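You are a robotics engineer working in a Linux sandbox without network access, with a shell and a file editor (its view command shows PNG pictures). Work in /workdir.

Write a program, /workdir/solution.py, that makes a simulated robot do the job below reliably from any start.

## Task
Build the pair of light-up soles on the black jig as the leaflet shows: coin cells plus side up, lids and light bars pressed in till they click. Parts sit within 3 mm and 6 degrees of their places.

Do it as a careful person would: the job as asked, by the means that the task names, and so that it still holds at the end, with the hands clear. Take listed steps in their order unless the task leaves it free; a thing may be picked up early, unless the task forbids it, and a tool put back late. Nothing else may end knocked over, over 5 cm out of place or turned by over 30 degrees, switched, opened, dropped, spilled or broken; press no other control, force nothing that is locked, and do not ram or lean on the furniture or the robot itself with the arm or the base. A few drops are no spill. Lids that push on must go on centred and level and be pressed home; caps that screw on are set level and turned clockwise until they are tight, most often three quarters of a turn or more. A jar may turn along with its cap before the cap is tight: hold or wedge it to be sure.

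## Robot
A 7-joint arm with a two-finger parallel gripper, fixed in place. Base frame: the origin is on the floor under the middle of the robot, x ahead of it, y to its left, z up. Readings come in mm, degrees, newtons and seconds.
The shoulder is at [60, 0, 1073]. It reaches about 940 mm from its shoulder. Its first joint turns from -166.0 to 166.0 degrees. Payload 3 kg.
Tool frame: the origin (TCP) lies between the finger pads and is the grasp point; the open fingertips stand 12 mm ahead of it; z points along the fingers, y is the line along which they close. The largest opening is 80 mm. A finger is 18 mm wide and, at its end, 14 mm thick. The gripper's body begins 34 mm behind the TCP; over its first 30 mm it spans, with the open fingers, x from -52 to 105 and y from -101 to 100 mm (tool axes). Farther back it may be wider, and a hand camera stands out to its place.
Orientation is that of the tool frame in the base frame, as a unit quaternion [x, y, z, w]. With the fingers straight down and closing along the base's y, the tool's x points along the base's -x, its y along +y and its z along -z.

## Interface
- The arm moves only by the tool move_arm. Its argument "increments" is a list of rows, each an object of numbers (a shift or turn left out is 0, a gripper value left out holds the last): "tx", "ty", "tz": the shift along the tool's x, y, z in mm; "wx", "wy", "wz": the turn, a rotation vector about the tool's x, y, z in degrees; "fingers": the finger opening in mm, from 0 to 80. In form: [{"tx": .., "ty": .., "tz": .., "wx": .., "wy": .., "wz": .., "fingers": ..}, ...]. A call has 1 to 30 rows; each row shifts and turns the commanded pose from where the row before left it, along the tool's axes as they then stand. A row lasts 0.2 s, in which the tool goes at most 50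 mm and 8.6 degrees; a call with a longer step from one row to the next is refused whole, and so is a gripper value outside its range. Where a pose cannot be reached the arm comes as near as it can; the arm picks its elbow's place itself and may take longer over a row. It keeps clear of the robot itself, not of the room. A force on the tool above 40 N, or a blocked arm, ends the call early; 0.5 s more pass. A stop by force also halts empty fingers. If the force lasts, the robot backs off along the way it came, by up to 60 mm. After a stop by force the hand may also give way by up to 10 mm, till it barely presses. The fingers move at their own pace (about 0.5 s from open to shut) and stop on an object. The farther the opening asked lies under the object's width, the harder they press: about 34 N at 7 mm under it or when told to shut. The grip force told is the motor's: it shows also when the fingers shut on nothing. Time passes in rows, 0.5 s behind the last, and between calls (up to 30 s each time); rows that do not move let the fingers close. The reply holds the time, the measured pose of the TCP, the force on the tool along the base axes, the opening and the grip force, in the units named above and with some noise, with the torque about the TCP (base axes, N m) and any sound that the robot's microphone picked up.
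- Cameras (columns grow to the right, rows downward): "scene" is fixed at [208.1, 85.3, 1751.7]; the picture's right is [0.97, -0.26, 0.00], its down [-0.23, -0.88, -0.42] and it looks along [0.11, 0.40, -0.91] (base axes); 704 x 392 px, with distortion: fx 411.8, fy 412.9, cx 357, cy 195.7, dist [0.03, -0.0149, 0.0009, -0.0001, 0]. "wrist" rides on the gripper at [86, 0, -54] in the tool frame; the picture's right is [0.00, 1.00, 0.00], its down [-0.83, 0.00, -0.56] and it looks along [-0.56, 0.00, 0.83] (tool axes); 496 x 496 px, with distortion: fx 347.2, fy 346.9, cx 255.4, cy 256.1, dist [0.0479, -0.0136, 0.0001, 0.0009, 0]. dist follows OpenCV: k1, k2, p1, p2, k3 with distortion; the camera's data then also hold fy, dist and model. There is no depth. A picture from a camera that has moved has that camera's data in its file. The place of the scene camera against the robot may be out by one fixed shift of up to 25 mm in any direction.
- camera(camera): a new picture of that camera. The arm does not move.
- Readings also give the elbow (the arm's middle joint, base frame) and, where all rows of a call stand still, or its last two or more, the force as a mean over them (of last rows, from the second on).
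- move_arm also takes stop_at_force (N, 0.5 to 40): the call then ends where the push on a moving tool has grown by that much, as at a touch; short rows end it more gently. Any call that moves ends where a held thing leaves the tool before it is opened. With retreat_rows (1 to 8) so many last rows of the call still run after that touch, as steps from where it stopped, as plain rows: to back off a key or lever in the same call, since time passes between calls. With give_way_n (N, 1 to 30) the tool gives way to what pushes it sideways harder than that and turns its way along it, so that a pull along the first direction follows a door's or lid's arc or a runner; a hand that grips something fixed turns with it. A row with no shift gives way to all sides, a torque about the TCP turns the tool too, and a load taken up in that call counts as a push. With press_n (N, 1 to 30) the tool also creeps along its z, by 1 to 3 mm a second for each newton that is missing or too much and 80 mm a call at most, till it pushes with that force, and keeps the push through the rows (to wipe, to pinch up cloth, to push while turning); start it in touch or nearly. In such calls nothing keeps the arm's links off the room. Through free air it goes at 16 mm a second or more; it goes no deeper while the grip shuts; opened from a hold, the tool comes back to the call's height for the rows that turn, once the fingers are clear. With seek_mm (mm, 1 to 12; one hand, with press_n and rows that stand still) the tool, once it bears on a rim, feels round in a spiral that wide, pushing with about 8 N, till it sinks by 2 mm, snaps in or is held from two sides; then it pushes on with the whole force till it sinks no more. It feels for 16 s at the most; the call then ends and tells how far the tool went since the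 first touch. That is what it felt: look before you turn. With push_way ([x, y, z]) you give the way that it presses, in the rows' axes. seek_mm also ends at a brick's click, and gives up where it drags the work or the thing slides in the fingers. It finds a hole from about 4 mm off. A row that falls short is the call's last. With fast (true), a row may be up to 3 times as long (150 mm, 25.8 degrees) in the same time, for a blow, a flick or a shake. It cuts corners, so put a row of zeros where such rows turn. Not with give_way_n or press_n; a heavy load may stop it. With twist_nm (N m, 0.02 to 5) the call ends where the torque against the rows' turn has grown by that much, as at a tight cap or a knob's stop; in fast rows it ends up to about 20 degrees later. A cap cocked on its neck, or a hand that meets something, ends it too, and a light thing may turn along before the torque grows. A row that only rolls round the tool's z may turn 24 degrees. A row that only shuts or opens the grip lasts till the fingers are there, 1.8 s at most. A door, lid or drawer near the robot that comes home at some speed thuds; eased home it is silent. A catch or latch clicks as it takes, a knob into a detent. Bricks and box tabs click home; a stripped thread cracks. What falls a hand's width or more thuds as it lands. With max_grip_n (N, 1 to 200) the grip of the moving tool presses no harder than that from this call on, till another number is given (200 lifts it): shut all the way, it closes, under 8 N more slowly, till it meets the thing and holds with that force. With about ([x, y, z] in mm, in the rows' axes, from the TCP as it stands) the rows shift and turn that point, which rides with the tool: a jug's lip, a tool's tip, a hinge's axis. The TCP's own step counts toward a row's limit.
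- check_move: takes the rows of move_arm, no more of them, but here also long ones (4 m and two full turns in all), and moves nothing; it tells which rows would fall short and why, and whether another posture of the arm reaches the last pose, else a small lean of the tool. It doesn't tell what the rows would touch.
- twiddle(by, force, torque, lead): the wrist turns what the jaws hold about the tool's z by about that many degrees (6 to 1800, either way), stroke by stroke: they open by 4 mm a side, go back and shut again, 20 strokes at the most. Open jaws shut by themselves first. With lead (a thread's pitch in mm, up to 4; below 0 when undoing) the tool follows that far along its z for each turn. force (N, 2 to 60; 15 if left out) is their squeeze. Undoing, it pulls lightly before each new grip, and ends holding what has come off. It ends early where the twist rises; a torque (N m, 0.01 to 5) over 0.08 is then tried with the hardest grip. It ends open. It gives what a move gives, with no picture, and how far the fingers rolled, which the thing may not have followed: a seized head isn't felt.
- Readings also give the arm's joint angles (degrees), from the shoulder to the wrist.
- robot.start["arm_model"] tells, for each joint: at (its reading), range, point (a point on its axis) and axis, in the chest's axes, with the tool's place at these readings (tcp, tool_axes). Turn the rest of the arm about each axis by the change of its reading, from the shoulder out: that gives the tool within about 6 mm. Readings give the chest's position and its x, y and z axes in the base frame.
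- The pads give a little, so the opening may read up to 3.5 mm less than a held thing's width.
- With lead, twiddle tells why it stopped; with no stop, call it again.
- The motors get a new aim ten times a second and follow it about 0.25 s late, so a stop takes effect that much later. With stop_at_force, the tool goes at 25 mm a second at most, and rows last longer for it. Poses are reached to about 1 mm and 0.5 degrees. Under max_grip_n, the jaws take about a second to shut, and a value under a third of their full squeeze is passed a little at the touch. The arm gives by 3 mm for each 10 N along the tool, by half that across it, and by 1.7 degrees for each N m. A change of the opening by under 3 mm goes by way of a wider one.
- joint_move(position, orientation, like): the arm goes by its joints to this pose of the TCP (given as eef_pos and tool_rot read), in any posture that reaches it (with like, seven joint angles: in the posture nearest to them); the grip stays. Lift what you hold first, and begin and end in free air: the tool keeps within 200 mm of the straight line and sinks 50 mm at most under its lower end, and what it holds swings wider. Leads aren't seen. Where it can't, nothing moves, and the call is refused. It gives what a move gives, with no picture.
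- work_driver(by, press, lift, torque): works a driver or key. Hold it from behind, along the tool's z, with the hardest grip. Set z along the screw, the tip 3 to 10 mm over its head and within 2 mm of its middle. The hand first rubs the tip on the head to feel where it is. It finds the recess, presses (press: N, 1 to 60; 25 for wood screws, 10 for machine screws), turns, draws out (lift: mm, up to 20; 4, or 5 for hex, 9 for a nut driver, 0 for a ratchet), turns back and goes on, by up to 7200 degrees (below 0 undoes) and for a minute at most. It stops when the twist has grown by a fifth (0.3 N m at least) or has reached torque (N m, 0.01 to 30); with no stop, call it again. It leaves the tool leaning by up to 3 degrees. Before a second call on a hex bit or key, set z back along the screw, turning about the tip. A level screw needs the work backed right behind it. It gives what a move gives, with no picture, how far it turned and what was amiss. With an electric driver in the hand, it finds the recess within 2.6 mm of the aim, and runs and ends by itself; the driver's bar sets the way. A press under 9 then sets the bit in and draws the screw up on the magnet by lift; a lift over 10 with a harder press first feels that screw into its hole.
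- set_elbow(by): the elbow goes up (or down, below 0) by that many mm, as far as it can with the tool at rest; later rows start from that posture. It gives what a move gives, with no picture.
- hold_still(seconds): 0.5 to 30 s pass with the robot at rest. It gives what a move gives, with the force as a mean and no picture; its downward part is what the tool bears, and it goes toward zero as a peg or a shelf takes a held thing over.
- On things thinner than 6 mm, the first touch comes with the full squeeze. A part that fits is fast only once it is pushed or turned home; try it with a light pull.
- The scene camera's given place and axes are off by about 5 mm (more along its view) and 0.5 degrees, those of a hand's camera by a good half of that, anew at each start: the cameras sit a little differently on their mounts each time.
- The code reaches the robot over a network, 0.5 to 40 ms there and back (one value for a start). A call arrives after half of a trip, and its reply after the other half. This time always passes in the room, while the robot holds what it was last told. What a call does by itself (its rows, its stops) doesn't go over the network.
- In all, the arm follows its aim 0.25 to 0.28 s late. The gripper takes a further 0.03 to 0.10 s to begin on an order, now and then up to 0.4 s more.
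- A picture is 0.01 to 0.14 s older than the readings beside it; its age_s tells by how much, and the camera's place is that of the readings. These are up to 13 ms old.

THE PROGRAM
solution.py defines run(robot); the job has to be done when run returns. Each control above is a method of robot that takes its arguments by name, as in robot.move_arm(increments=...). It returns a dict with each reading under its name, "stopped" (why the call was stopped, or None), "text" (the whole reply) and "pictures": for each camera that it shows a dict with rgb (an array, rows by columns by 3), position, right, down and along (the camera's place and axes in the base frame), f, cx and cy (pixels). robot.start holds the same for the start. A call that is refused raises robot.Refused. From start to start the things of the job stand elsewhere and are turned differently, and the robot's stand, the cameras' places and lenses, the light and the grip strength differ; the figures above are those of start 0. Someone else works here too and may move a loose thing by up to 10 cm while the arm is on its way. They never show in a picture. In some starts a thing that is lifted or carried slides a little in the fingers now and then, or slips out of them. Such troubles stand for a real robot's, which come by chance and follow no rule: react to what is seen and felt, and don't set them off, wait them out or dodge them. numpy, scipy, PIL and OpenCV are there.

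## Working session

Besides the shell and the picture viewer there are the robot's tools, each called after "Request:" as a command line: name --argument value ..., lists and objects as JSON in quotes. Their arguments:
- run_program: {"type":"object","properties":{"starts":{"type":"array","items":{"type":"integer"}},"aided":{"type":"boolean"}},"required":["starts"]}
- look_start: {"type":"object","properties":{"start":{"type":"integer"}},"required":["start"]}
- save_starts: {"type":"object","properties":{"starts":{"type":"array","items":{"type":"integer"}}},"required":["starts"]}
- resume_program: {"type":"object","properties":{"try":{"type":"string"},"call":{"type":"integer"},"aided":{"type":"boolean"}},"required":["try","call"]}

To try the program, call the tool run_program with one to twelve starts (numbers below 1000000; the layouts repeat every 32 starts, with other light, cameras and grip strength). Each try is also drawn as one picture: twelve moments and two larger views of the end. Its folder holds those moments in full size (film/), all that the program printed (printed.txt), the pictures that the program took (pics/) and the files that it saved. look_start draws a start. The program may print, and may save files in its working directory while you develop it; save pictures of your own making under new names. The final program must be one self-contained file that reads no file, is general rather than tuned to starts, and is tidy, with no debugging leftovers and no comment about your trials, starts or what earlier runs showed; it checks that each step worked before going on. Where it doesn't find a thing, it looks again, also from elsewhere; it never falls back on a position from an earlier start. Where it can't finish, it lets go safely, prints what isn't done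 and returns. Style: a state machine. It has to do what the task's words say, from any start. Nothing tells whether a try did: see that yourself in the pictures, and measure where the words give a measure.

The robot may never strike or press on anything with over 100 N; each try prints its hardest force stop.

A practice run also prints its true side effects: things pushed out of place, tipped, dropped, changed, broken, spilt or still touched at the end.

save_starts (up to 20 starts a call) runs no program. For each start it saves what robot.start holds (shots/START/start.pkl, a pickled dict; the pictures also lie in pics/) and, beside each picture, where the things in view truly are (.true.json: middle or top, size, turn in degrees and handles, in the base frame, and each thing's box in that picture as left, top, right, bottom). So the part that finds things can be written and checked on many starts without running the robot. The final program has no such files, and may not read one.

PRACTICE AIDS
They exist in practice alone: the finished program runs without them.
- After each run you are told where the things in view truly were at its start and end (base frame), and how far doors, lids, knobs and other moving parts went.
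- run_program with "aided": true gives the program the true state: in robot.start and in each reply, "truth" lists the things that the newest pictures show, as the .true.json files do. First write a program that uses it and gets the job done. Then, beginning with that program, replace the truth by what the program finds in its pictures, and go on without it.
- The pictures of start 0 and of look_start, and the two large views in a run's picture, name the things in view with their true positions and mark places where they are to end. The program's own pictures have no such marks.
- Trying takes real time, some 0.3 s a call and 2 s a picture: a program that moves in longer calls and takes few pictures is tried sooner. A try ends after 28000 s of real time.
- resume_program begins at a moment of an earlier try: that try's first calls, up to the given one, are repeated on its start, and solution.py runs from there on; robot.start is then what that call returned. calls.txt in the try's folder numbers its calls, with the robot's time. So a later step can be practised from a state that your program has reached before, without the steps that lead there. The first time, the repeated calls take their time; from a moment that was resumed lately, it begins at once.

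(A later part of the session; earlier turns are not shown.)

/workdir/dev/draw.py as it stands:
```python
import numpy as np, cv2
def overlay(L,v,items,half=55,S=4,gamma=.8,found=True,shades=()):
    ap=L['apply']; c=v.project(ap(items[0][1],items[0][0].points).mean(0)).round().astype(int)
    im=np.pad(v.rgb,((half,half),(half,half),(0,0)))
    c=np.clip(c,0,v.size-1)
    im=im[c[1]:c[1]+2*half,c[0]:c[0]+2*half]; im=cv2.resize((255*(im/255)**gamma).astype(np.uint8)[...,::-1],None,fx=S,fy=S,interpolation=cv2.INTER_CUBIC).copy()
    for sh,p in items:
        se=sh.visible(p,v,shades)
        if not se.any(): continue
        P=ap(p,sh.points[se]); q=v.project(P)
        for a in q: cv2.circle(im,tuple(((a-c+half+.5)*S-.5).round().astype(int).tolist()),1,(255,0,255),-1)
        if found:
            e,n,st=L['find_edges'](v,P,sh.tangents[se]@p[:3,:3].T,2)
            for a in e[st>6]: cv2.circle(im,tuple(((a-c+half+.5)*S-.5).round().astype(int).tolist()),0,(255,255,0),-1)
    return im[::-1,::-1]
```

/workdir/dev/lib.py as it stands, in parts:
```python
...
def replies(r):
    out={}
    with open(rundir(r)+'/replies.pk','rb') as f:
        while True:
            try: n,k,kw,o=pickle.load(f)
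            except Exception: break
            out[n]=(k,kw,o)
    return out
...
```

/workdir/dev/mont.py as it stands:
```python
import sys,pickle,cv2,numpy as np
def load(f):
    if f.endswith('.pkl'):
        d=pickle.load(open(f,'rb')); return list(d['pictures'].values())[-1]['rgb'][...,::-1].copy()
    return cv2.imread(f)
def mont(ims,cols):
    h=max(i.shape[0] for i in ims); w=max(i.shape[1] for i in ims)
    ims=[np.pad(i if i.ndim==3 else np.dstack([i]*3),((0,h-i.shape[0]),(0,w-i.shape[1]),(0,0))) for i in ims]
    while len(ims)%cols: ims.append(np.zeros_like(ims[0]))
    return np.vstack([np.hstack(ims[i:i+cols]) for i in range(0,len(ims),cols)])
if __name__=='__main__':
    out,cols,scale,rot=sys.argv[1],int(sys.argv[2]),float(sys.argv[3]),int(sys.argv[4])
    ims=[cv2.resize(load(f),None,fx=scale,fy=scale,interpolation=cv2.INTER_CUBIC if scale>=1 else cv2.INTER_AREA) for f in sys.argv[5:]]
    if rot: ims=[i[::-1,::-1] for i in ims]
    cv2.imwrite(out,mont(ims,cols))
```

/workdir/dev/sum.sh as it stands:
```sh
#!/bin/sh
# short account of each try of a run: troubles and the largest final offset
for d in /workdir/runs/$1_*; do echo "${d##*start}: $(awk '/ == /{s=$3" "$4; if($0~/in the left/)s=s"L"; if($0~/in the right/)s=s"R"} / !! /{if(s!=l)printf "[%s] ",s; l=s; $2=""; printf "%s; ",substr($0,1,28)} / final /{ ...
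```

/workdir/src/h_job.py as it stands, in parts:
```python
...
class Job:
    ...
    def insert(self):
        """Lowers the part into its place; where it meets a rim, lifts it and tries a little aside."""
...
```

Request:
run_program --starts '[134,135,136,137,140,141]' --aided true

```text
start 134: the program ran to its end; ended at 415 s after 219 calls; force stops 0; side effects: none; picture: runs/029_start134/film.png
truly, at the start (base frame, mm): left trainer sole middle [306.0, 636.0, 751.0], turned -42.0 degrees; battery case middle [464.0, 235.0, 748.0], turned 164.0 degrees; coin cell middle [147.0, 665.0, 759.0], turned -62.0 degrees; forefoot pad middle [222.0, 461.0, 746.0], turned -127.0 degrees; right trainer sole middle [563.0, 377.0, 751.0], turned -45.0 degrees; battery case middle [360.0, 328.0, 748.0], turned 67.0 degrees; coin cell middle [621.0, 311.0, 759.0], turned -38.0 degrees; forefoot pad middle [582.0, 244.0, 746.0], turned -80.0 degrees; light bar middle [291.0, 388.0, 746.0], turned -12.0 degrees; light bar middle [139.0, 574.0, 746.0], turned -2.0 degrees; battery lid middle [58.0, 564.0, 744.0], turned 105.0 degrees; light bar middle [505.0, 155.0, 746.0], turned 20.0 degrees; light bar middle [441.0, 138.0, 746.0], turned -1.0 degrees; battery lid middle [267.0, 316.0, 744.0], turned -36.0 degrees; small top block middle [8.0, 638.0, 757.0], turned -42.0 degrees; parts board middle [147.0, 665.0, 748.0], turned -62.0 degrees
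truly, at the end (base frame, mm): left trainer sole middle [378.0, 528.0, 761.0], turned -45.0 degrees; battery case middle [442.0, 334.0, 754.0], turned 118.0 degrees; forefoot pad middle [222.0, 461.0, 746.0], turned -127.0 degrees; right trainer sole middle [451.0, 456.0, 761.0], turned -46.0 degrees; battery case middle [336.0, 486.0, 767.0], turned -46.0 degrees; coin cell middle [621.0, 311.0, 759.0], turned -38.0 degrees; forefoot pad middle [582.0, 244.0, 746.0], turned -80.0 degrees; light bar middle [291.0, 388.0, 746.0], turned -12.0 degrees; light bar middle [505.0, 155.0, 746.0], turned 20.0 degrees; light bar middle [441.0, 138.0, 746.0], turned -1.0 degrees; battery lid middle [267.0, 316.0, 744.0], turned -36.0 degrees; light-up sole leaflet middle [645.0, 588.0, 873.0], turned -45.0 degrees; parts board middle [621.0, 311.0, 748.0], turned -38.0 degrees
right sole: it slipped from the fingers
battery case in the right sole: it slipped from the fingers
battery case in the right sole: the fingers cannot get at the battery case
battery case in the right sole: the fingers cannot get at the battery case
Stopped: the fingers cannot get at the battery case. Not done: battery case in the right sole, coin cell in the left sole, coin cell in the right sole, battery lid in the left sole, battery lid in the right sole, red light bar in the left sole, red light bar in the right sole, blue light bar in the left sole, blue light bar in the right sole, forefoot pad in the left sole, forefoot pad in the right sole.

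start 135: the program ran to its end; ended at 930 s after 705 calls; force stops 0; side effects: none; picture: runs/029_start135/film.png
truly, at the start (base frame, mm): left trainer sole middle [282.0, 672.0, 751.0], turned -42.0 degrees; battery case middle [152.0, 467.0, 748.0], turned 32.0 degrees; coin cell middle [245.0, 824.0, 759.0], turned -53.0 degrees; forefoot pad middle [179.0, 534.0, 746.0], turned -144.0 degrees; right trainer sole middle [520.0, 391.0, 751.0], turned -43.0 degrees; battery case middle [431.0, 301.0, 748.0], turned -145.0 degrees; coin cell middle [599.0, 342.0, 759.0], turned -33.0 degrees; forefoot pad middle [267.0, 329.0, 746.0], turned 26.0 degrees; light bar middle [133.0, 652.0, 746.0], turned -162.0 degrees; light bar middle [93.0, 688.0, 746.0], turned 158.0 degrees; battery lid middle [76.0, 599.0, 744.0], turned 83.0 degrees; light bar middle [453.0, 232.0, 746.0], turned -125.0 degrees; battery lid middle [500.0, 261.0, 744.0], turned -149.0 degrees; parts board middle [599.0, 342.0, 748.0], turned -33.0 degrees
truly, at the end (base frame, mm): left trainer sole middle [343.0, 564.0, 761.0], turned -44.0 degrees; battery case middle [302.0, 523.0, 767.0], turned -45.0 degrees; forefoot pad middle [376.0, 596.0, 772.0], turned 120.0 degrees; right trainer sole middle [416.0, 491.0, 761.0], turned -45.0 degrees; battery case middle [375.0, 450.0, 767.0], turned 135.0 degrees; forefoot pad middle [447.0, 525.0, 772.0], turned 0.0 degrees; light bar middle [327.0, 571.0, 771.0], turned -43.0 degrees; light bar middle [400.0, 498.0, 771.0], turned 135.0 degrees; battery lid middle [302.0, 523.0, 775.0], turned -44.0 degrees; light bar middle [423.0, 475.0, 770.0], turned 135.0 degrees; light bar middle [350.0, 548.0, 771.0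], turned 136.0 degrees; battery lid middle [375.0, 450.0, 775.0], turned 135.0 degrees; light-up sole leaflet middle [570.0, 726.0, 873.0], turned -36.0 degrees; parts board middle [599.0, 342.0, 748.0], turned -33.0 degrees; parts board middle [245.0, 824.0, 748.0], turned -53.0 degrees; medium heel part middle [134.0, 834.0, 770.0], turned -42.0 degrees
left sole: it slipped from the fingers
battery case in the right sole: it slipped from the fingers
coin cell in the left sole: it slipped from the fingers
coin cell in the right sole: it slipped from the fingers
battery lid in the left sole: it slipped from the fingers
red light bar in the left sole: it slipped from the fingers
red light bar in the right sole: it slipped from the fingers
blue light bar in the right sole: it slipped from the fingers
blue light bar in the right sole: it slipped from the fingers
forefoot pad in the left sole: it slipped from the fingers
Both soles are built.

start 136: the program ran to its end; ended at 829 s after 633 calls; force stops 0; side effects: none; picture: runs/029_start136/film.png
truly, at the start (base frame, mm): left trainer sole middle [262.0, 602.0, 751.0], turned -41.0 degrees; battery case middle [176.0, 455.0, 748.0], turned -82.0 degrees; coin cell middle [141.0, 629.0, 759.0], turned -28.0 degrees; forefoot pad middle [34.0, 527.0, 746.0], turned -64.0 degrees; right trainer sole middle [508.0, 316.0, 751.0], turned -42.0 degrees; battery case middle [323.0, 283.0, 748.0], turned 11.0 degrees; coin cell middle [556.0, 242.0, 759.0], turned -66.0 degrees; forefoot pad middle [446.0, 178.0, 746.0], turned -107.0 degrees; light bar middle [221.0, 343.0, 746.0], turned 63.0 degrees; light bar middle [290.0, 755.0, 746.0], turned -25.0 degrees; battery lid middle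 [112.0, 480.0, 744.0], turned 35.0 degrees; light bar middle [299.0, 231.0, 746.0], turned -99.0 degrees; light bar middle [633.0, 336.0, 746.0], turned -87.0 degrees; battery lid middle [454.0, 98.0, 744.0], turned -116.0 degrees; parts board middle [556.0, 242.0, 748.0], turned -66.0 degrees
truly, at the end (base frame, mm): left trainer sole middle [342.0, 495.0, 761.0], turned -45.0 degrees; battery case middle [301.0, 454.0, 767.0], turned -45.0 degrees; forefoot pad middle [375.0, 525.0, 772.0], turned -128.0 degrees; right trainer sole middle [416.0, 421.0, 761.0], turned -46.0 degrees; battery case middle [375.0, 380.0, 767.0], turned -46.0 degrees; forefoot pad middle [447.0, 453.0, 772.0], turned -116.0 degrees; light bar middle [326.0, 502.0, 771.0], turned 135.0 degrees; light bar middle [349.0, 479.0, 771.0], turned -45.0 degrees; battery lid middle [301.0, 454.0, 775.0], turned -45.0 degrees; light bar middle [423.0, 404.0, 771.0], turned -47.0 degrees; light bar middle [400.0, 428.0, 771.0], turned -45.0 degrees; battery lid middle [375.0, 380.0, 775.0], turned -45.0 degrees; light-up sole leaflet middle [569.0, 665.0, 873.0], turned -49.0 degrees; parts board middle [141.0, 629.0, 748.0], turned -28.0 degrees; medium heel part middle [134.0, 763.0, 770.0], turned -42.0 degrees; large top block middle [42.0, 673.0, 759.0], turned -43.0 degrees
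left sole: it slipped from the fingers
right sole: it slipped from the fingers
coin cell in the left sole: it slipped from the fingers
coin cell in the right sole: it slipped from the fingers
red light bar in the left sole: it slipped from the fingers
red light bar in the right sole: it slipped from the fingers
blue light bar in the left sole: it slipped from the fingers
forefoot pad in the right sole: it slipped from the fingers
Both soles are built.

start 137: the program ran to its end; ended at 780 s after 604 calls; force stops 0; side effects: none; picture: runs/029_start137/film.png
truly, at the start (base frame, mm): left trainer sole middle [312.0, 597.0, 751.0], turned -42.0 degrees; battery case middle [229.0, 431.0, 748.0], turned 92.0 degrees; coin cell middle [245.0, 700.0, 759.0], turned -43.0 degrees; forefoot pad middle [202.0, 607.0, 746.0], turned 10.0 degrees; right trainer sole middle [583.0, 326.0, 751.0], turned -37.0 degrees; battery case middle [388.0, 260.0, 748.0], turned -25.0 degrees; coin cell middle [681.0, 299.0, 759.0], turned -35.0 degrees; forefoot pad middle [484.0, 228.0, 746.0], turned -105.0 degrees; light bar middle [186.0, 537.0, 746.0], turned 178.0 degrees; light bar middle [148.0, 507.0, 746.0], turned 45.0 degrees; battery lid middle [76.0, 532.0, 744.0], turned 11.0 degrees; light bar middle [441.0, 179.0, 746.0], turned 133.0 degrees; light bar middle [516.0, 119.0, 746.0], turned 65.0 degrees; battery lid middle [265.0, 365.0, 744.0], turned -176.0 degrees; parts board middle [681.0, 299.0, 748.0], turned -35.0 degrees
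truly, at the end (base frame, mm): left trainer sole middle [414.0, 494.0, 761.0], turned -45.0 degrees; battery case middle [372.0, 452.0, 767.0], turned 135.0 degrees; forefoot pad middle [446.0, 525.0, 772.0], turned -50.0 degrees; right trainer sole middle [487.0, 421.0, 761.0], turned -46.0 degrees; battery case middle [445.0, 380.0, 767.0], turned -46.0 degrees; forefoot pad middle [518.0, 453.0, 772.0], turned -107.0 degrees; light bar middle [397.0, 501.0, 771.0], turned 135.0 degrees; light bar middle [421.0, 477.0, 771.0], turned -45.0 degrees; battery lid middle [445.0, 380.0, 775.0], turned -46.0 degrees; light bar middle [493.0, 404.0, 771.0], turned 134.0 degrees; light bar middle [470.0, 428.0, 771.0], turned -46.0 degrees; battery lid middle [372.0, 452.0, 775.0], turned 135.0 degrees; light-up sole leaflet middle [700.0, 570.0, 873.0], turned -46.0 degrees; parts board middle [681.0, 299.0, 748.0], turned -35.0 degrees; parts board middle [245.0, 700.0, 748.0], turned -43.0 degrees; medium heel part middle [205.0, 763.0, 770.0], turned -42.0 degrees
right sole: it slipped from the fingers
coin cell in the left sole: it slipped from the fingers
coin cell in the right sole: it slipped from the fingers
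battery lid in the right sole: it slipped from the fingers
red light bar in the left sole: it slipped from the fingers
red light bar in the right sole: it slipped from the fingers
red light bar in the right sole: the hand met something on its way down
red light bar in the right sole: the fingers did not get it
blue light bar in the right sole: it slipped from the fingers
Both soles are built.

start 140: the program ran to its end; ended at 303 s after 203 calls; force stops 0; side effects: none; picture: runs/029_start140/film.png
truly, at the start (base frame, mm): left trainer sole middle [444.0, 416.0, 751.0], turned -42.0 degrees; battery case middle [264.0, 276.0, 748.0], turned -178.0 degrees; coin cell middle [335.0, 502.0, 759.0], turned -72.0 degrees; forefoot pad middle [508.0, 659.0, 746.0], turned -56.0 degrees; right trainer sole middle [728.0, 208.0, 751.0], turned -45.0 degrees; battery case middle [482.0, 83.0, 748.0], turned -6.0 degrees; coin cell middle [781.0, 115.0, 759.0], turned -62.0 degrees; forefoot pad middle [612.0, -64.0, 746.0], turned -135.0 degrees; light bar middle [309.0, 367.0, 746.0], turned 149.0 degrees; battery lid middle [364.0, 302.0, 744.0], turned 126.0 degrees; light bar middle [859.0, 253.0, 746.0], turned -91.0 degrees; light bar middle [606.0, 106.0, 746.0], turned 111.0 degrees; battery lid middle [577.0, 39.0, 744.0], turned -73.0 degrees; parts board middle [335.0, 502.0, 748.0], turned -72.0 degrees; small top block middle [149.0, 426.0, 757.0], turned -42.0 degrees; medium heel part middle [311.0, 587.0, 770.0], turned -42.0 degrees
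truly, at the end (base frame, mm): 
right sole: it slipped from the fingers
battery case in the left sole: it slipped from the fingers
coin cell in the left sole: it slipped from the fingers
Stopped: there is no room to lay the coin cell down. Not done: coin cell in the left sole, coin cell in the right sole, battery lid in the left sole, battery lid in the right sole, red light bar in the left sole, red light bar in the right sole, blue light bar in the left sole, blue light bar in the right sole, forefoot pad in the left sole, forefoot pad in the right sole.

start 141: the program ran to its end; ended at 904 s after 686 calls; force stops 0; side effects: none; picture: runs/029_start141/film.png
truly, at the start (base frame, mm): left trainer sole middle [222.0, 695.0, 751.0], turned -37.0 degrees; battery case middle [256.0, 425.0, 748.0], turned 26.0 degrees; coin cell middle [148.0, 804.0, 759.0], turned -43.0 degrees; forefoot pad middle [51.0, 650.0, 746.0], turned -152.0 degrees; right trainer sole middle [489.0, 445.0, 751.0], turned -47.0 degrees; battery case middle [380.0, 281.0, 748.0], turned -113.0 degrees; coin cell middle [570.0, 402.0, 759.0], turned -46.0 degrees; forefoot pad middle [284.0, 355.0, 746.0], turned 88.0 degrees; light bar middle [130.0, 483.0, 746.0], turned -124.0 degrees; light bar middle [107.0, 615.0, 746.0], turned -102.0 degrees; battery lid middle [200.0, 478.0, 744.0], turned 33.0 degrees; light bar middle [674.0, 540.0, 746.0], turned -99.0 degrees; light bar middle [503.0, 545.0, 746.0], turned 146.0 degrees; battery lid middle [515.0, 347.0, 744.0], turned 24.0 degrees; small top block middle [-63.0, 709.0, 757.0], turned -42.0 degrees; medium top block middle [-117.0, 766.0, 758.0], turned -47.0 degrees
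truly, at the end (base frame, mm): left trainer sole middle [307.0, 600.0, 761.0], turned -45.0 degrees; battery case middle [266.0, 558.0, 767.0], turned -45.0 degrees; forefoot pad middle [412.0, 560.0, 772.0], turned 149.0 degrees; right trainer sole middle [380.0, 527.0, 761.0], turned -46.0 degrees; battery case middle [339.0, 486.0, 767.0], turned -45.0 degrees; forefoot pad middle [341.0, 630.0, 772.0], turned 60.0 degrees; light bar middle [291.0, 607.0, 771.0], turned 135.0 degrees; light bar middle [364.0, 534.0, 771.0], turned 134.0 degrees; battery lid middle [266.0, 558.0, 775.0], turned 135.0 degrees; light bar middle [387.0, 511.0, 771.0], turned 135.0 degrees; light bar middle [314.0, 583.0, 771.0], turned 134.0 degrees; battery lid middle [339.0, 486.0, 775.0], turned -45.0 degrees; light-up sole leaflet middle [462.0, 820.0, 873.0], turned -51.0 degrees; parts board middle [148.0, 804.0, 748.0], turned -43.0 degrees; medium heel part middle [99.0, 870.0, 770.0], turned -42.0 degrees; large top block middle [7.0, 779.0, 759.0], turned -43.0 degrees
left sole: it slipped from the fingers
right sole: it slipped from the fingers
coin cell in the left sole: it slipped from the fingers
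coin cell in the right sole: it slipped from the fingers
coin cell in the right sole: the fingers cannot get at the coin cell
battery lid in the left sole: it slipped from the fingers
red light bar in the left sole: it slipped from the fingers
red light bar in the left sole: the hand met something on its way down
red light bar in the left sole: the hand met something on its way down
red light bar in the right sole: it slipped from the fingers
blue light bar in the left sole: the fingers did not get it
forefoot pad in the left sole: it slipped from the fingers
Both soles are built.
```

```bash
cd /workdir; tail -22 runs/029_start134/steps.txt; echo; tail -22 runs/029_start140/steps.txt; sh dev/sum.sh 029; cat dev/ov.py | head -40
```

```text
170 !! the fingers cannot get at the battery case
176 sighting 0.70 [-85.4 86.3 17.8]
182 sighting 0.69 [-11.9 85.5 28.8]
182 examined 0.40 [-8.0 89.8 18.7] 119.28
182 sighting 0.59 [85.5 -87.8 17.8]
188 sighting 0.49 [61.4 -101.3 7.8]
188 examined 0.53 [59.2 -99.4 3.0] 163.80
188 sighting 0.57 [94.2 93.2 7.8]
194 sighting 0.52 [20.7 92.5 28.8]
194 examined 0.51 [24.2 96.6 18.0] 123.74
194 sighting 0.55 [7.8 -52.4 28.8]
200 sighting 0.54 [50.2 -58.8 28.8]
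200 examined 0.80 [50.3 -57.1 27.0] 178.46
200 found [50.3 -57.1 27.0] 178.46
200 !! the fingers cannot get at the battery case
206 sighting 0.60 [-89.8 -95.1 17.8]
212 sighting 0.48 [-92.6 -98.6 7.8]
212 examined 0.60 [-95.5 -99.0 3.4] 176.09
212 sighting 0.60 [95.7 87.1 7.8]
218 sighting 0.52 [94.3 93.5 7.8]
218 examined 0.62 [95.3 97.7 3.0] 177.55
218 found [95.3 97.7 3.0] 177.55

156 in hand battery case [-0.0 -0.0 0.0] [0.0 -0.0 0.0]
156 track right sole 0.72 [-0.3 -1.3] -0.07
158 in hand battery case [-0.0 -0.0 0.0] [0.0 0.0 0.0]
158 track right sole 0.60 [0.2 -0.3] 0.04
160 down [-0.3 -0.4 9.9] left 0.09 False [0.7 0.4 0.2] 
164 track right sole 0.87 [-0.2 -0.3] -0.14
164 track battery case 0.98 [0.3 -0.3] -0.00
167 pressed 4.00 -0.19 
168 == coin cell in the left sole [334.4 501.9 756.9] pitch 4.00 twist 59.44 width 20
170 track coin cell 0.87 [0.3 -0.3] 0.00
173 at [0.3 0.0 0.1]
175 gripped coin cell 18.20 0.98 [0.1 0.0 0.2]
179 DROP
179 !! it slipped from the fingers
185 sighting 0.72 [-190.7 5.4 1.4]
191 sighting 0.60 [-190.7 5.8 0.2]
191 examined 0.84 [-190.6 5.8 0.2] 0.31
191 found [-190.8 4.9 1.5] 180.00
191 == coin cell in the left sole [423.9 418.0 743.6] pitch 48.00 twist 21.95 width 20
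193 track coin cell 0.58 [-1.1 0.4] -0.00
196 at [-0.2 0.2 -0.2]
198 gripped coin cell 18.10 1.00 [-0.5 -0.0 0.4]
134: 34  short 15; [right sole] 92  it slipped from the fing; [battery caseR] 152  it slipped from the fin; 170  the fingers cannot get ; 200  the fingers cannot get ; max 0.0
135: [left sole] 47  it slipped from the fing; [battery caseR] 133  it slipped from the fin; [coin cellL] 164  it slipped from the fin; [coin cellR] 215  it slipped from the fin; 238  slid coin cell [0.7 0.0; [battery lidL] 267  it slipped from the fin; [red lightL] 345  it slipped from the fin; [red lightR] 400  it slipped from the fin; 421  set down [463.4 357.8 7; [blue lightR] 487  set down [123.8 666.6 7; 490  it slipped from the fin; 511  set down [124.7 668.8 7; 530  set down [118.0 658.3 7; 531  it slipped from the fin; 551  set down [110.0 598.8 7; 569  set down [110.9 578.7 7; 594  hop; 598  hop; 602  hop; 607  hop; 611  hop; 614  hop; [forefoot padL] 638  it slipped from the fin; max 1.3
136: [left sole] 48  it slipped from the fing; [right sole] 77  it slipped from the fing; [coin cellL] 177  it slipped from the fin; [coin cellR] 222  it slipped from the fin; [battery lidL] 279  hop; [red lightL] 326  it slipped from the fin; 346  set down [168.2 419.5 7; 365  set down [154.5 436.6 7; [red lightR] 412  it slipped from the fin; [blue lightL] 442  it slipped from the fin; 462  set down [265.4 654.5 7; 480  set down [274.0 652.0 7; [blue lightR] 534  hop; 544  hop; [forefoot padR] 595  it slipped from the fin; max 1.2
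137: [right sole] 73  it slipped from the fing; [battery caseR] 127  slid battery case [-0.1; [coin cellL] 155  it slipped from the fin; [coin cellR] 202  it slipped from the fin; [battery lidR] 276  it slipped from the fin; [red lightL] 329  it slipped from the fin; [red lightR] 374  it slipped from the fin; 390  the hand met something ; 412  the fingers did not get; 437  set down [407.0 244.4 7; 457  slid red light bar [-1.; [blue lightR] 515  it slipped from the fin; max 0.8
140: [right sole] 74  it slipped from the fing; [battery caseL] 103  it slipped from the fin; [coin cellL] 179  it slipped from the fin; max 0.0
141: [left sole] 49  it slipped from the fing; [right sole] 80  it slipped from the fing; [coin cellL] 186  it slipped from the fin; [coin cellR] 216  it slipped from the fin; 228  the fingers cannot get ; 249  set down [493.8 430.1 7; 269  set down [460.8 448.7 7; [battery lidL] 315  it slipped from the fin; [red lightL] 390  it slipped from the fin; 406  the hand met something ; 424  the hand met something ; [red lightR] 478  it slipped from the fin; 498  set down [428.5 393.1 7; [blue lightL] 544  the fingers did not get; 572  hop; 574  slid blue light bar [0.; [forefoot padL] 635  it slipped from the fin; max 0.9
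import sys; sys.path.insert(0,'/workdir/dev')
from lib import *
# ov.py cols half scale 016s0:n,n ... -> pics/a.png, logged poses drawn over the pictures
BYNAME={k.name:k for k in KINDS+[CELL]}
def poses(d):
    out=[]
    with open(d+'/poses.pk','rb') as f:
        while True:
            try: n,l,k,p=pickle.load(f)
            except Exception: return out
            out.append((n,l,BYNAME[k],p))
if __name__=='__main__':
    cols,half,S=int(sys.argv[1]),int(sys.argv[2]),float(sys.argv[3]); ims=[]
    for a in sys.argv[4:]:
        r,ns=a.split(':'); d='/workdir/runs/'+r.replace('s','_start'); V={v.n:v for v in survey(d)[2]}; P=poses(d)
        for n in map(int,ns.split(',')):
            m=min(m for m,*_ in P if m>=n)
            im=overlay(V[n],[(k.shape,p) for q,l,k,p in sorted(P,key=lambda t:t[2].is_sole) if q==m],half,S,found=False).copy(); cv2.putText(im,f'{r}:{n}',(3,14),0,.45,(0,0,255)); ims.append(im)
    cv2.imwrite('/workdir/pics/a.png',mont(ims,cols))
```

```bash
cd /workdir && awk '$1>=150 && $1<=171' runs/029_start134/steps.txt; sed -n 153,171p runs/029_start134/log.txt | grep camera | tr '\n' ' '; python dev/show.py pics/a.png 3 1 0 029s134:155,157,159,161,163,165 2>&1 | tail -3; cat dev/show.py; cat dev/lib.py; cat src/d_parts.py
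```

```text
152 DROP
152 !! it slipped from the fingers
158 sighting 0.67 [341.0 -59.2 7.8]
164 examined 0.44 [346.7 -60.4 7.6] 109.23
164 sighting 0.59 [97.9 79.7 17.8]
170 sighting 0.55 [95.1 93.1 7.8]
170 examined 0.64 [98.5 94.6 3.0] 178.67
170 found [98.5 94.6 3.0] 178.67
170 !! the fingers cannot get at the battery case
154 camera wrist 156 camera wrist 158 camera wrist 160 camera wrist 162 camera wrist 164 camera wrist 166 camera wrist 168 camera wrist 170 camera wrist     im=list(R[int(n)][2]['pictures'].values())[-1]['rgb'][::-1,::-1,::-1]
       ~~~~~~~~~~~~~~~~~~~~~~~~~~~~~~~~~~~~~~~^^^^
IndexError: list index out of range
import sys; sys.path.insert(0,'/workdir/dev')
from lib import *
# show.py out cols scale crop(r0,r1,c0,c1 or all) 014s0:n,n,n ...
out,cols,scale,crop=sys.argv[1],int(sys.argv[2]),float(sys.argv[3]),sys.argv[4]
ims=[]
for a in sys.argv[5:]:
    r,ns=a.split(':'); R=replies(f'/workdir/runs/{r.replace("s","_start")}')
    for n in ns.split(','):
        im=list(R[int(n)][2]['pictures'].values())[-1]['rgb'][::-1,::-1,::-1]
        if crop!='all': r0,r1,c0,c1=map(int,crop.split(',')); im=im[r0:r1,c0:c1]
        im=cv2.resize(im,None,fx=scale,fy=scale,interpolation=cv2.INTER_CUBIC if scale>1 else cv2.INTER_AREA); cv2.putText(im,f'{r}:{n}',(3,14),0,.45,(0,0,255)); ims.append(im)
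cv2.imwrite(f'/workdir/pics/{out}.png',mont(ims,cols))
import glob,pickle,sys,json,os,time
sys.path.insert(0,'/workdir/dev')
from mont import mont
from draw import overlay as _ov
for _f in sorted(glob.glob('/workdir/src/*.py')): exec(compile(open(_f).read(),_f,'exec'))
np.set_printoptions(suppress=True,linewidth=200,precision=2)
_G=globals()
def overlay(*a,**k): return _ov(_G,*a,**k)
def truth(i):
    T={}
    for c in('scene','wrist'):
        for t in json.load(open(f'/workdir/shots/{i%32}/pics/000_{c}.true.json'))['things']: T[(t['name'],*t['centre'])]=t
    return list(T.values())
def rundir(r): return r if os.path.isdir(str(r)) else glob.glob(f'/workdir/runs/{int(r):03d}_*')[0]
def replies(r):
    out={}
    with open(rundir(r)+'/replies.pk','rb') as f:
        while True:
            try: n,k,kw,o=pickle.load(f)
            except Exception: break
            out[n]=(k,kw,o)
    return out
class FakeRobot:
    def __init__(s,st): s.start=st
def survey(d):
    R=replies(d); arm=Arm(FakeRobot(R[0][2]))
    jig,arm.mount,arm.mount_error,arm.reading_shift=pickle.load(open(d+'/cal.pk','rb'))
    vs=[]; op=80
    for n,(k,kw,o) in R.items():
        if 'opening' in o: op=o['opening']
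        if k=='camera' and 'wrist' in o['pictures']:
            v=arm.correct(View(o['pictures']['wrist'],opening=op)); v.n=n; vs.append(v)
    return arm,jig,vs
def note(*a): pass
KINDS=list(KIT)
# ---------------------------------------------------------------- finding parts


def spots(kind, views, middle, half, most=6):
    """Rough poses at which the pictures show the colour and outline of a kind, on middle's level."""
    scale = 4.0 if kind.is_sole else 2.0
    plane = shifted(middle, 0.8 * kind.size * UP)
    hits, looks = 0.0, 1e-3
    for view in views:
        mask, seen = plan_view(view, plane, half, scale, view.masks[kind.colour])
        hits, looks = hits + mask * seen, looks + seen
    plan = np.float32(hits / looks)
    rim = int(np.hypot(*kind.size[:2]) / 2 / scale) + 6
    yaws = np.arange(0, kind.period or 1, 6 if kind.is_sole else 15)
    scores = []
    for yaw in yaws:
        inside = np.zeros((2 * rim + 1, 2 * rim + 1), np.uint8)
        dots = apply(level((0, 0, 0), yaw), lifted(kind.outline, 0))[:, :2] / scale + rim
        cv2.fillPoly(inside, [np.round(dots).astype(np.int32)], 1)
        away = cv2.distanceTransform(1 - inside, cv2.DIST_L2, 3)
        ring = (away > 1.5) & (away < 5)
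        scores.append(cv2.filter2D(plan, -1, (inside / inside.sum() - ring / ring.sum()).astype(np.float32)))
    best, best_yaw = np.max(scores, 0), yaws[np.argmax(scores, 0)]
    found = []
    while best.max() > 0.3 and len(found) < most:
        row, column = np.unravel_index(best.argmax(), best.shape)
        found.append((best.max(), middle @ level((column * scale - half, row * scale - half, 0), best_yaw[row, column])))
        cv2.circle(best, (int(column), int(row)), int(max(30, 0.8 * kind.size[0]) / scale), 0, -1)
    return found


def nearest_views(views, pose, kind, count=3):
    corners = apply(pose, lifted(kind.outline[::3], kind.size[2]))
    whole = [view for view in views if view.sees(corners).mean() > 0.8]
    return sorted(whole, key=lambda view: np.linalg.norm(view.eye - pose[:3, 3]))[:count]


def pin_down(kind, views, rough):
    """The pose of a part that lies flat near a rough pose, and how well the pictures bear it out."""
    views = nearest_views(views, rough, kind)
    yaws = {0: [0], 180: range(0, 180, 10), 360: np.add.outer((0, 180), (-6, -3, 0, 3, 6)).ravel()}[kind.period]
    tries = search(kind.shape, [rough @ level((0, 0, 0), yaw) for yaw in yaws], lattice(6, 0, 1.5), views[:2])
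    fits = [fit(kind.shape, pose, views, (3, 3, 0.2, 0.1, 0.1, 8), (3, 2, 1.5)) for pose in tries[:3]]
    return max(fits, key=lambda result: result[1])


def colour_share(colour, points, views):
    """How many of the points show a colour, in the picture where they are most."""
    return max((view.colours(view.project(points[view.sees(points)]), view.masks[colour]).mean()
                for view in views if view.sees(points).any()), default=0.0)


def identify(kind, views, middle, half):
    """The poses of the parts of a kind that stand upright on the bare table, the surest first."""
    found = []
    for score, rough in spots(kind, views, middle, half, 12):
        bare = colour_share("table", apply(rough, lifted(kind.outline * (1 + 20 / kind.size[:2]), 0)), views)
        if bare > 0.45:
            pose, support = pin_down(kind, views, rough)
            merit = score + 2 * support + bare / 2
            if merit > 2.2 and (support > 0.82 or not kind.is_sole):
                found.append((merit, pose))
    return [pose for _, pose in sorted(found, key=lambda pair: -pair[0])]


def looks_right(kind, pose, views):
    """Whether the colours bear a part out; an empty well, which has a cell's outline, shows its contact."""
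    if kind is CELL:
        return colour_share("copper", apply(pose, lattice(4, 0, 1)), views) < 0.15
    inner = np.vstack([lifted(kind.outline * share, 0.85 * kind.size[2]) for share in (0.55, 0.8)])
    return colour_share(kind.colour, apply(pose, inner), views) > 0.3


def shows_print(pose, views):
    """Whether the face of a cell that looks up carries the plus sign."""
    face = pose @ level(CELL.size * UP * (pose[2, 2] > 0))
    disc = cv2.getStructuringElement(cv2.MORPH_ELLIPSE, (65, 65))
    shades = []
    for view in views:
        grey = plan_view(view, face, 8, 0.25)[0].mean(-1) + 2
        shades.append(grey / cv2.morphologyEx(grey, cv2.MORPH_CLOSE, np.ones((17, 17), np.uint8)))
    return ((np.median(shades, 0) < 0.65) & (disc > 0)).sum() / 16 > 5


def rests(kind, step):
    """The ways in which a part can lie on something level, its middle at the origin."""
    ways = [((0, turn, 0), kind.period or step) for turn in (0, 180)] + [((0, 90, 0), 360)]
    if kind.period and kind.size[1] < 40:
        ways.append(((90, 0, 0), 360))
    return [level((0, 0, 0), yaw) @ frame(turn=turn) @ frame(-kind.middle)
            for turn, period in ways[:1 if kind.is_sole else None] for yaw in range(0, period, step)]


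LEANS = [frame(turn=apply(level((0, 0, 0), way), (lean, 0, 0)))
         for lean, count in ((18, 6), (38, 10), (60, 12)) for way in np.arange(count) * 360 / count]


def comb(kind, views, places, most=6):
    """Middles at which pictures may show a part that rests on one of these places, by its edges alone."""
    poses = rests(kind, 15)[:1 if kind is CELL else None]
    scores, looks = np.zeros((len(poses), len(places))), np.full(len(places), 0.5)
    for view in views:
        seen = view.sees(places, 12)
        if seen.any():
            origin = places[seen][np.linalg.norm(view.project(places[seen]) - view.middle, axis=1).argmin()]
            resting = [shifted(pose, origin - kind.lowest(pose) * UP) for pose in poses]
            scores[:, seen] += edge_scores(kind.shape, resting, places[seen] - origin, [view])
            looks += seen
    scores /= looks
    found = []
    for _ in range(most):
        pose, place = np.unravel_index(scores.argmax(), scores.shape)
        found.append(places[place] - kind.lowest(poses[pose]) * UP)
        scores[:, np.linalg.norm((places - places[place])[:, :2], axis=1) < 12] = 0
    return found


def locate(kind, views, middle, shades=(), expected=None, leaning=False):
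    """The pose of a part that lies in any way with its middle near a point, and the support for it.

    In doubt the expected pose wins.
    """
    colour = None if kind is CASE else kind.colour
    poses = rests(kind, 4 if kind.is_sole else 15 if leaning else 10)
    if leaning:
        leans = LEANS[:6] if kind.is_sole else LEANS[:16] if kind.period else LEANS
        poses += [lean @ pose for lean in leans for pose in poses[:None if kind.period else 2]]
    shifts = lattice(10 if kind.is_sole else 5, 7.5, 2.5) if colour else lattice(3, 6, 1.5)
    best = (-np.inf, None, 0.0)
    tries = search(kind.shape, [shifted(pose, middle) for pose in poses], shifts, views, shades, colour)
    # The outline says little about which face is up, so the best pose is also tried rolled over.
    rolled = [tries[0] @ about(kind.middle, frame(turn=(0, turn, 0))) for turn in (90, 180, 270) if not kind.is_sole]
    for guess in tries[:12] + rolled + [expected] * (expected is not None):
        pose, support = fit(kind.shape, guess, views, (3, 3, 3, 10, 10, 10), (5, 4, 3, 2, 1.5), shades=shades)
        merit = (support - (0.41 if guess is expected else 0.45)) * sum(kind.shape.visible(pose, view, shades).sum() for view in views)
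        if support > 0 and merit > best[0] and looks_right(kind, pose, views):
            best = (merit, pose, support)
    return best[1:]


def settle(kind, pose, support, views, ground, shades):
    """A located part's pose: flat on the ground if that fits as well, and a cell's turned as its print shows."""
    up = pose[2, :3]
    face = np.sign(up) * (abs(up) == abs(up).max())
    flat = pose @ about(kind.middle, turn_between(face, up))
    drop = kind.lowest(flat) - ground
    if face @ up > 0.9 and abs(drop) < 3:
        flat, flat_support = fit(kind.shape, shifted(flat, -drop * UP), views, (2, 2, 0.01, 0.01, 0.01, 4), (3, 2, 1.5),
                                 shades=shades)
        if flat_support > support - (0.25 if drop < -0.6 and face @ up > 0.995 else 0.08):
            pose = flat
    if kind is CELL and (pose[2, 2] > 0) != shows_print(pose, views):
        pose = pose @ about(kind.middle, frame(turn=(0, 180, 0)))
    return pose
```

```bash
cd /workdir && python dev/show.py a 3 1 all 029s134:154,156,158,160,162,164; grep -v camera runs/029_start134/log.txt | awk '$1>=150 && $1<=153' | cut -c1-120; python - <<'EOF'
import sys; sys.path.insert(0,'/workdir/dev')
from lib import *
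R=replies('/workdir/runs/029_start134')
for n in (154,160,162,164):
    for t in R[n][2]['truth']:
        if 'case' in t['name']: print(n,{k:t[k] for k in t if k!='box'})
EOF
```

```text
150 move_arm 7 {} t: 192.0 | eef_pos: [427.6, 376.0, 808.0] | tool_rot: [-0.429, 0.903, 0.002, 0.001] | contact_force: [
151 move_arm 1 {} t: 192.7 | eef_pos: [427.4, 375.8, 808.0] | tool_rot: [-0.431, 0.902, 0.003, 0.0] | contact_force: [0.
152 move_arm 2 {} t: 193.8 | eef_pos: [427.5, 375.8, 808.0] | tool_rot: [-0.431, 0.902, 0.003, 0.0] | contact_force: [-0
153 move_arm 9 {} t: 196.1 | eef_pos: [398.9, 338.1, 924.1] | tool_rot: [0.035, 0.997, 0.004, -0.07] | contact_force: [-
154 {'name': 'battery case', 'centre': [442.0, 334.0, 754.0], 'size': [29.0, 35.0, 16.0], 'yaw': 118.0, 'tilt': 90, 'foot_top_z': [740.0, 769.0]}
154 {'name': 'battery case', 'centre': [336.0, 486.0, 767.0], 'size': [29.0, 35.0, 16.0], 'yaw': -46.0, 'tilt': 0, 'foot_top_z': [759.0, 774.0]}
160 {'name': 'battery case', 'centre': [442.0, 334.0, 754.0], 'size': [29.0, 35.0, 16.0], 'yaw': 118.0, 'tilt': 90, 'foot_top_z': [740.0, 769.0]}
160 {'name': 'battery case', 'centre': [336.0, 486.0, 767.0], 'size': [29.0, 35.0, 16.0], 'yaw': -46.0, 'tilt': 0, 'foot_top_z': [759.0, 774.0]}
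162 {'name': 'battery case', 'centre': [442.0, 334.0, 754.0], 'size': [29.0, 35.0, 16.0], 'yaw': 118.0, 'tilt': 90, 'foot_top_z': [740.0, 769.0]}
162 {'name': 'battery case', 'centre': [336.0, 486.0, 767.0], 'size': [29.0, 35.0, 16.0], 'yaw': -46.0, 'tilt': 0, 'foot_top_z': [759.0, 774.0]}
164 {'name': 'battery case', 'centre': [442.0, 334.0, 754.0], 'size': [29.0, 35.0, 16.0], 'yaw': 118.0, 'tilt': 90, 'foot_top_z': [740.0, 769.0]}
164 {'name': 'battery case', 'centre': [336.0, 486.0, 767.0], 'size': [29.0, 35.0, 16.0], 'yaw': -46.0, 'tilt': 0, 'foot_top_z': [759.0, 774.0]}
```

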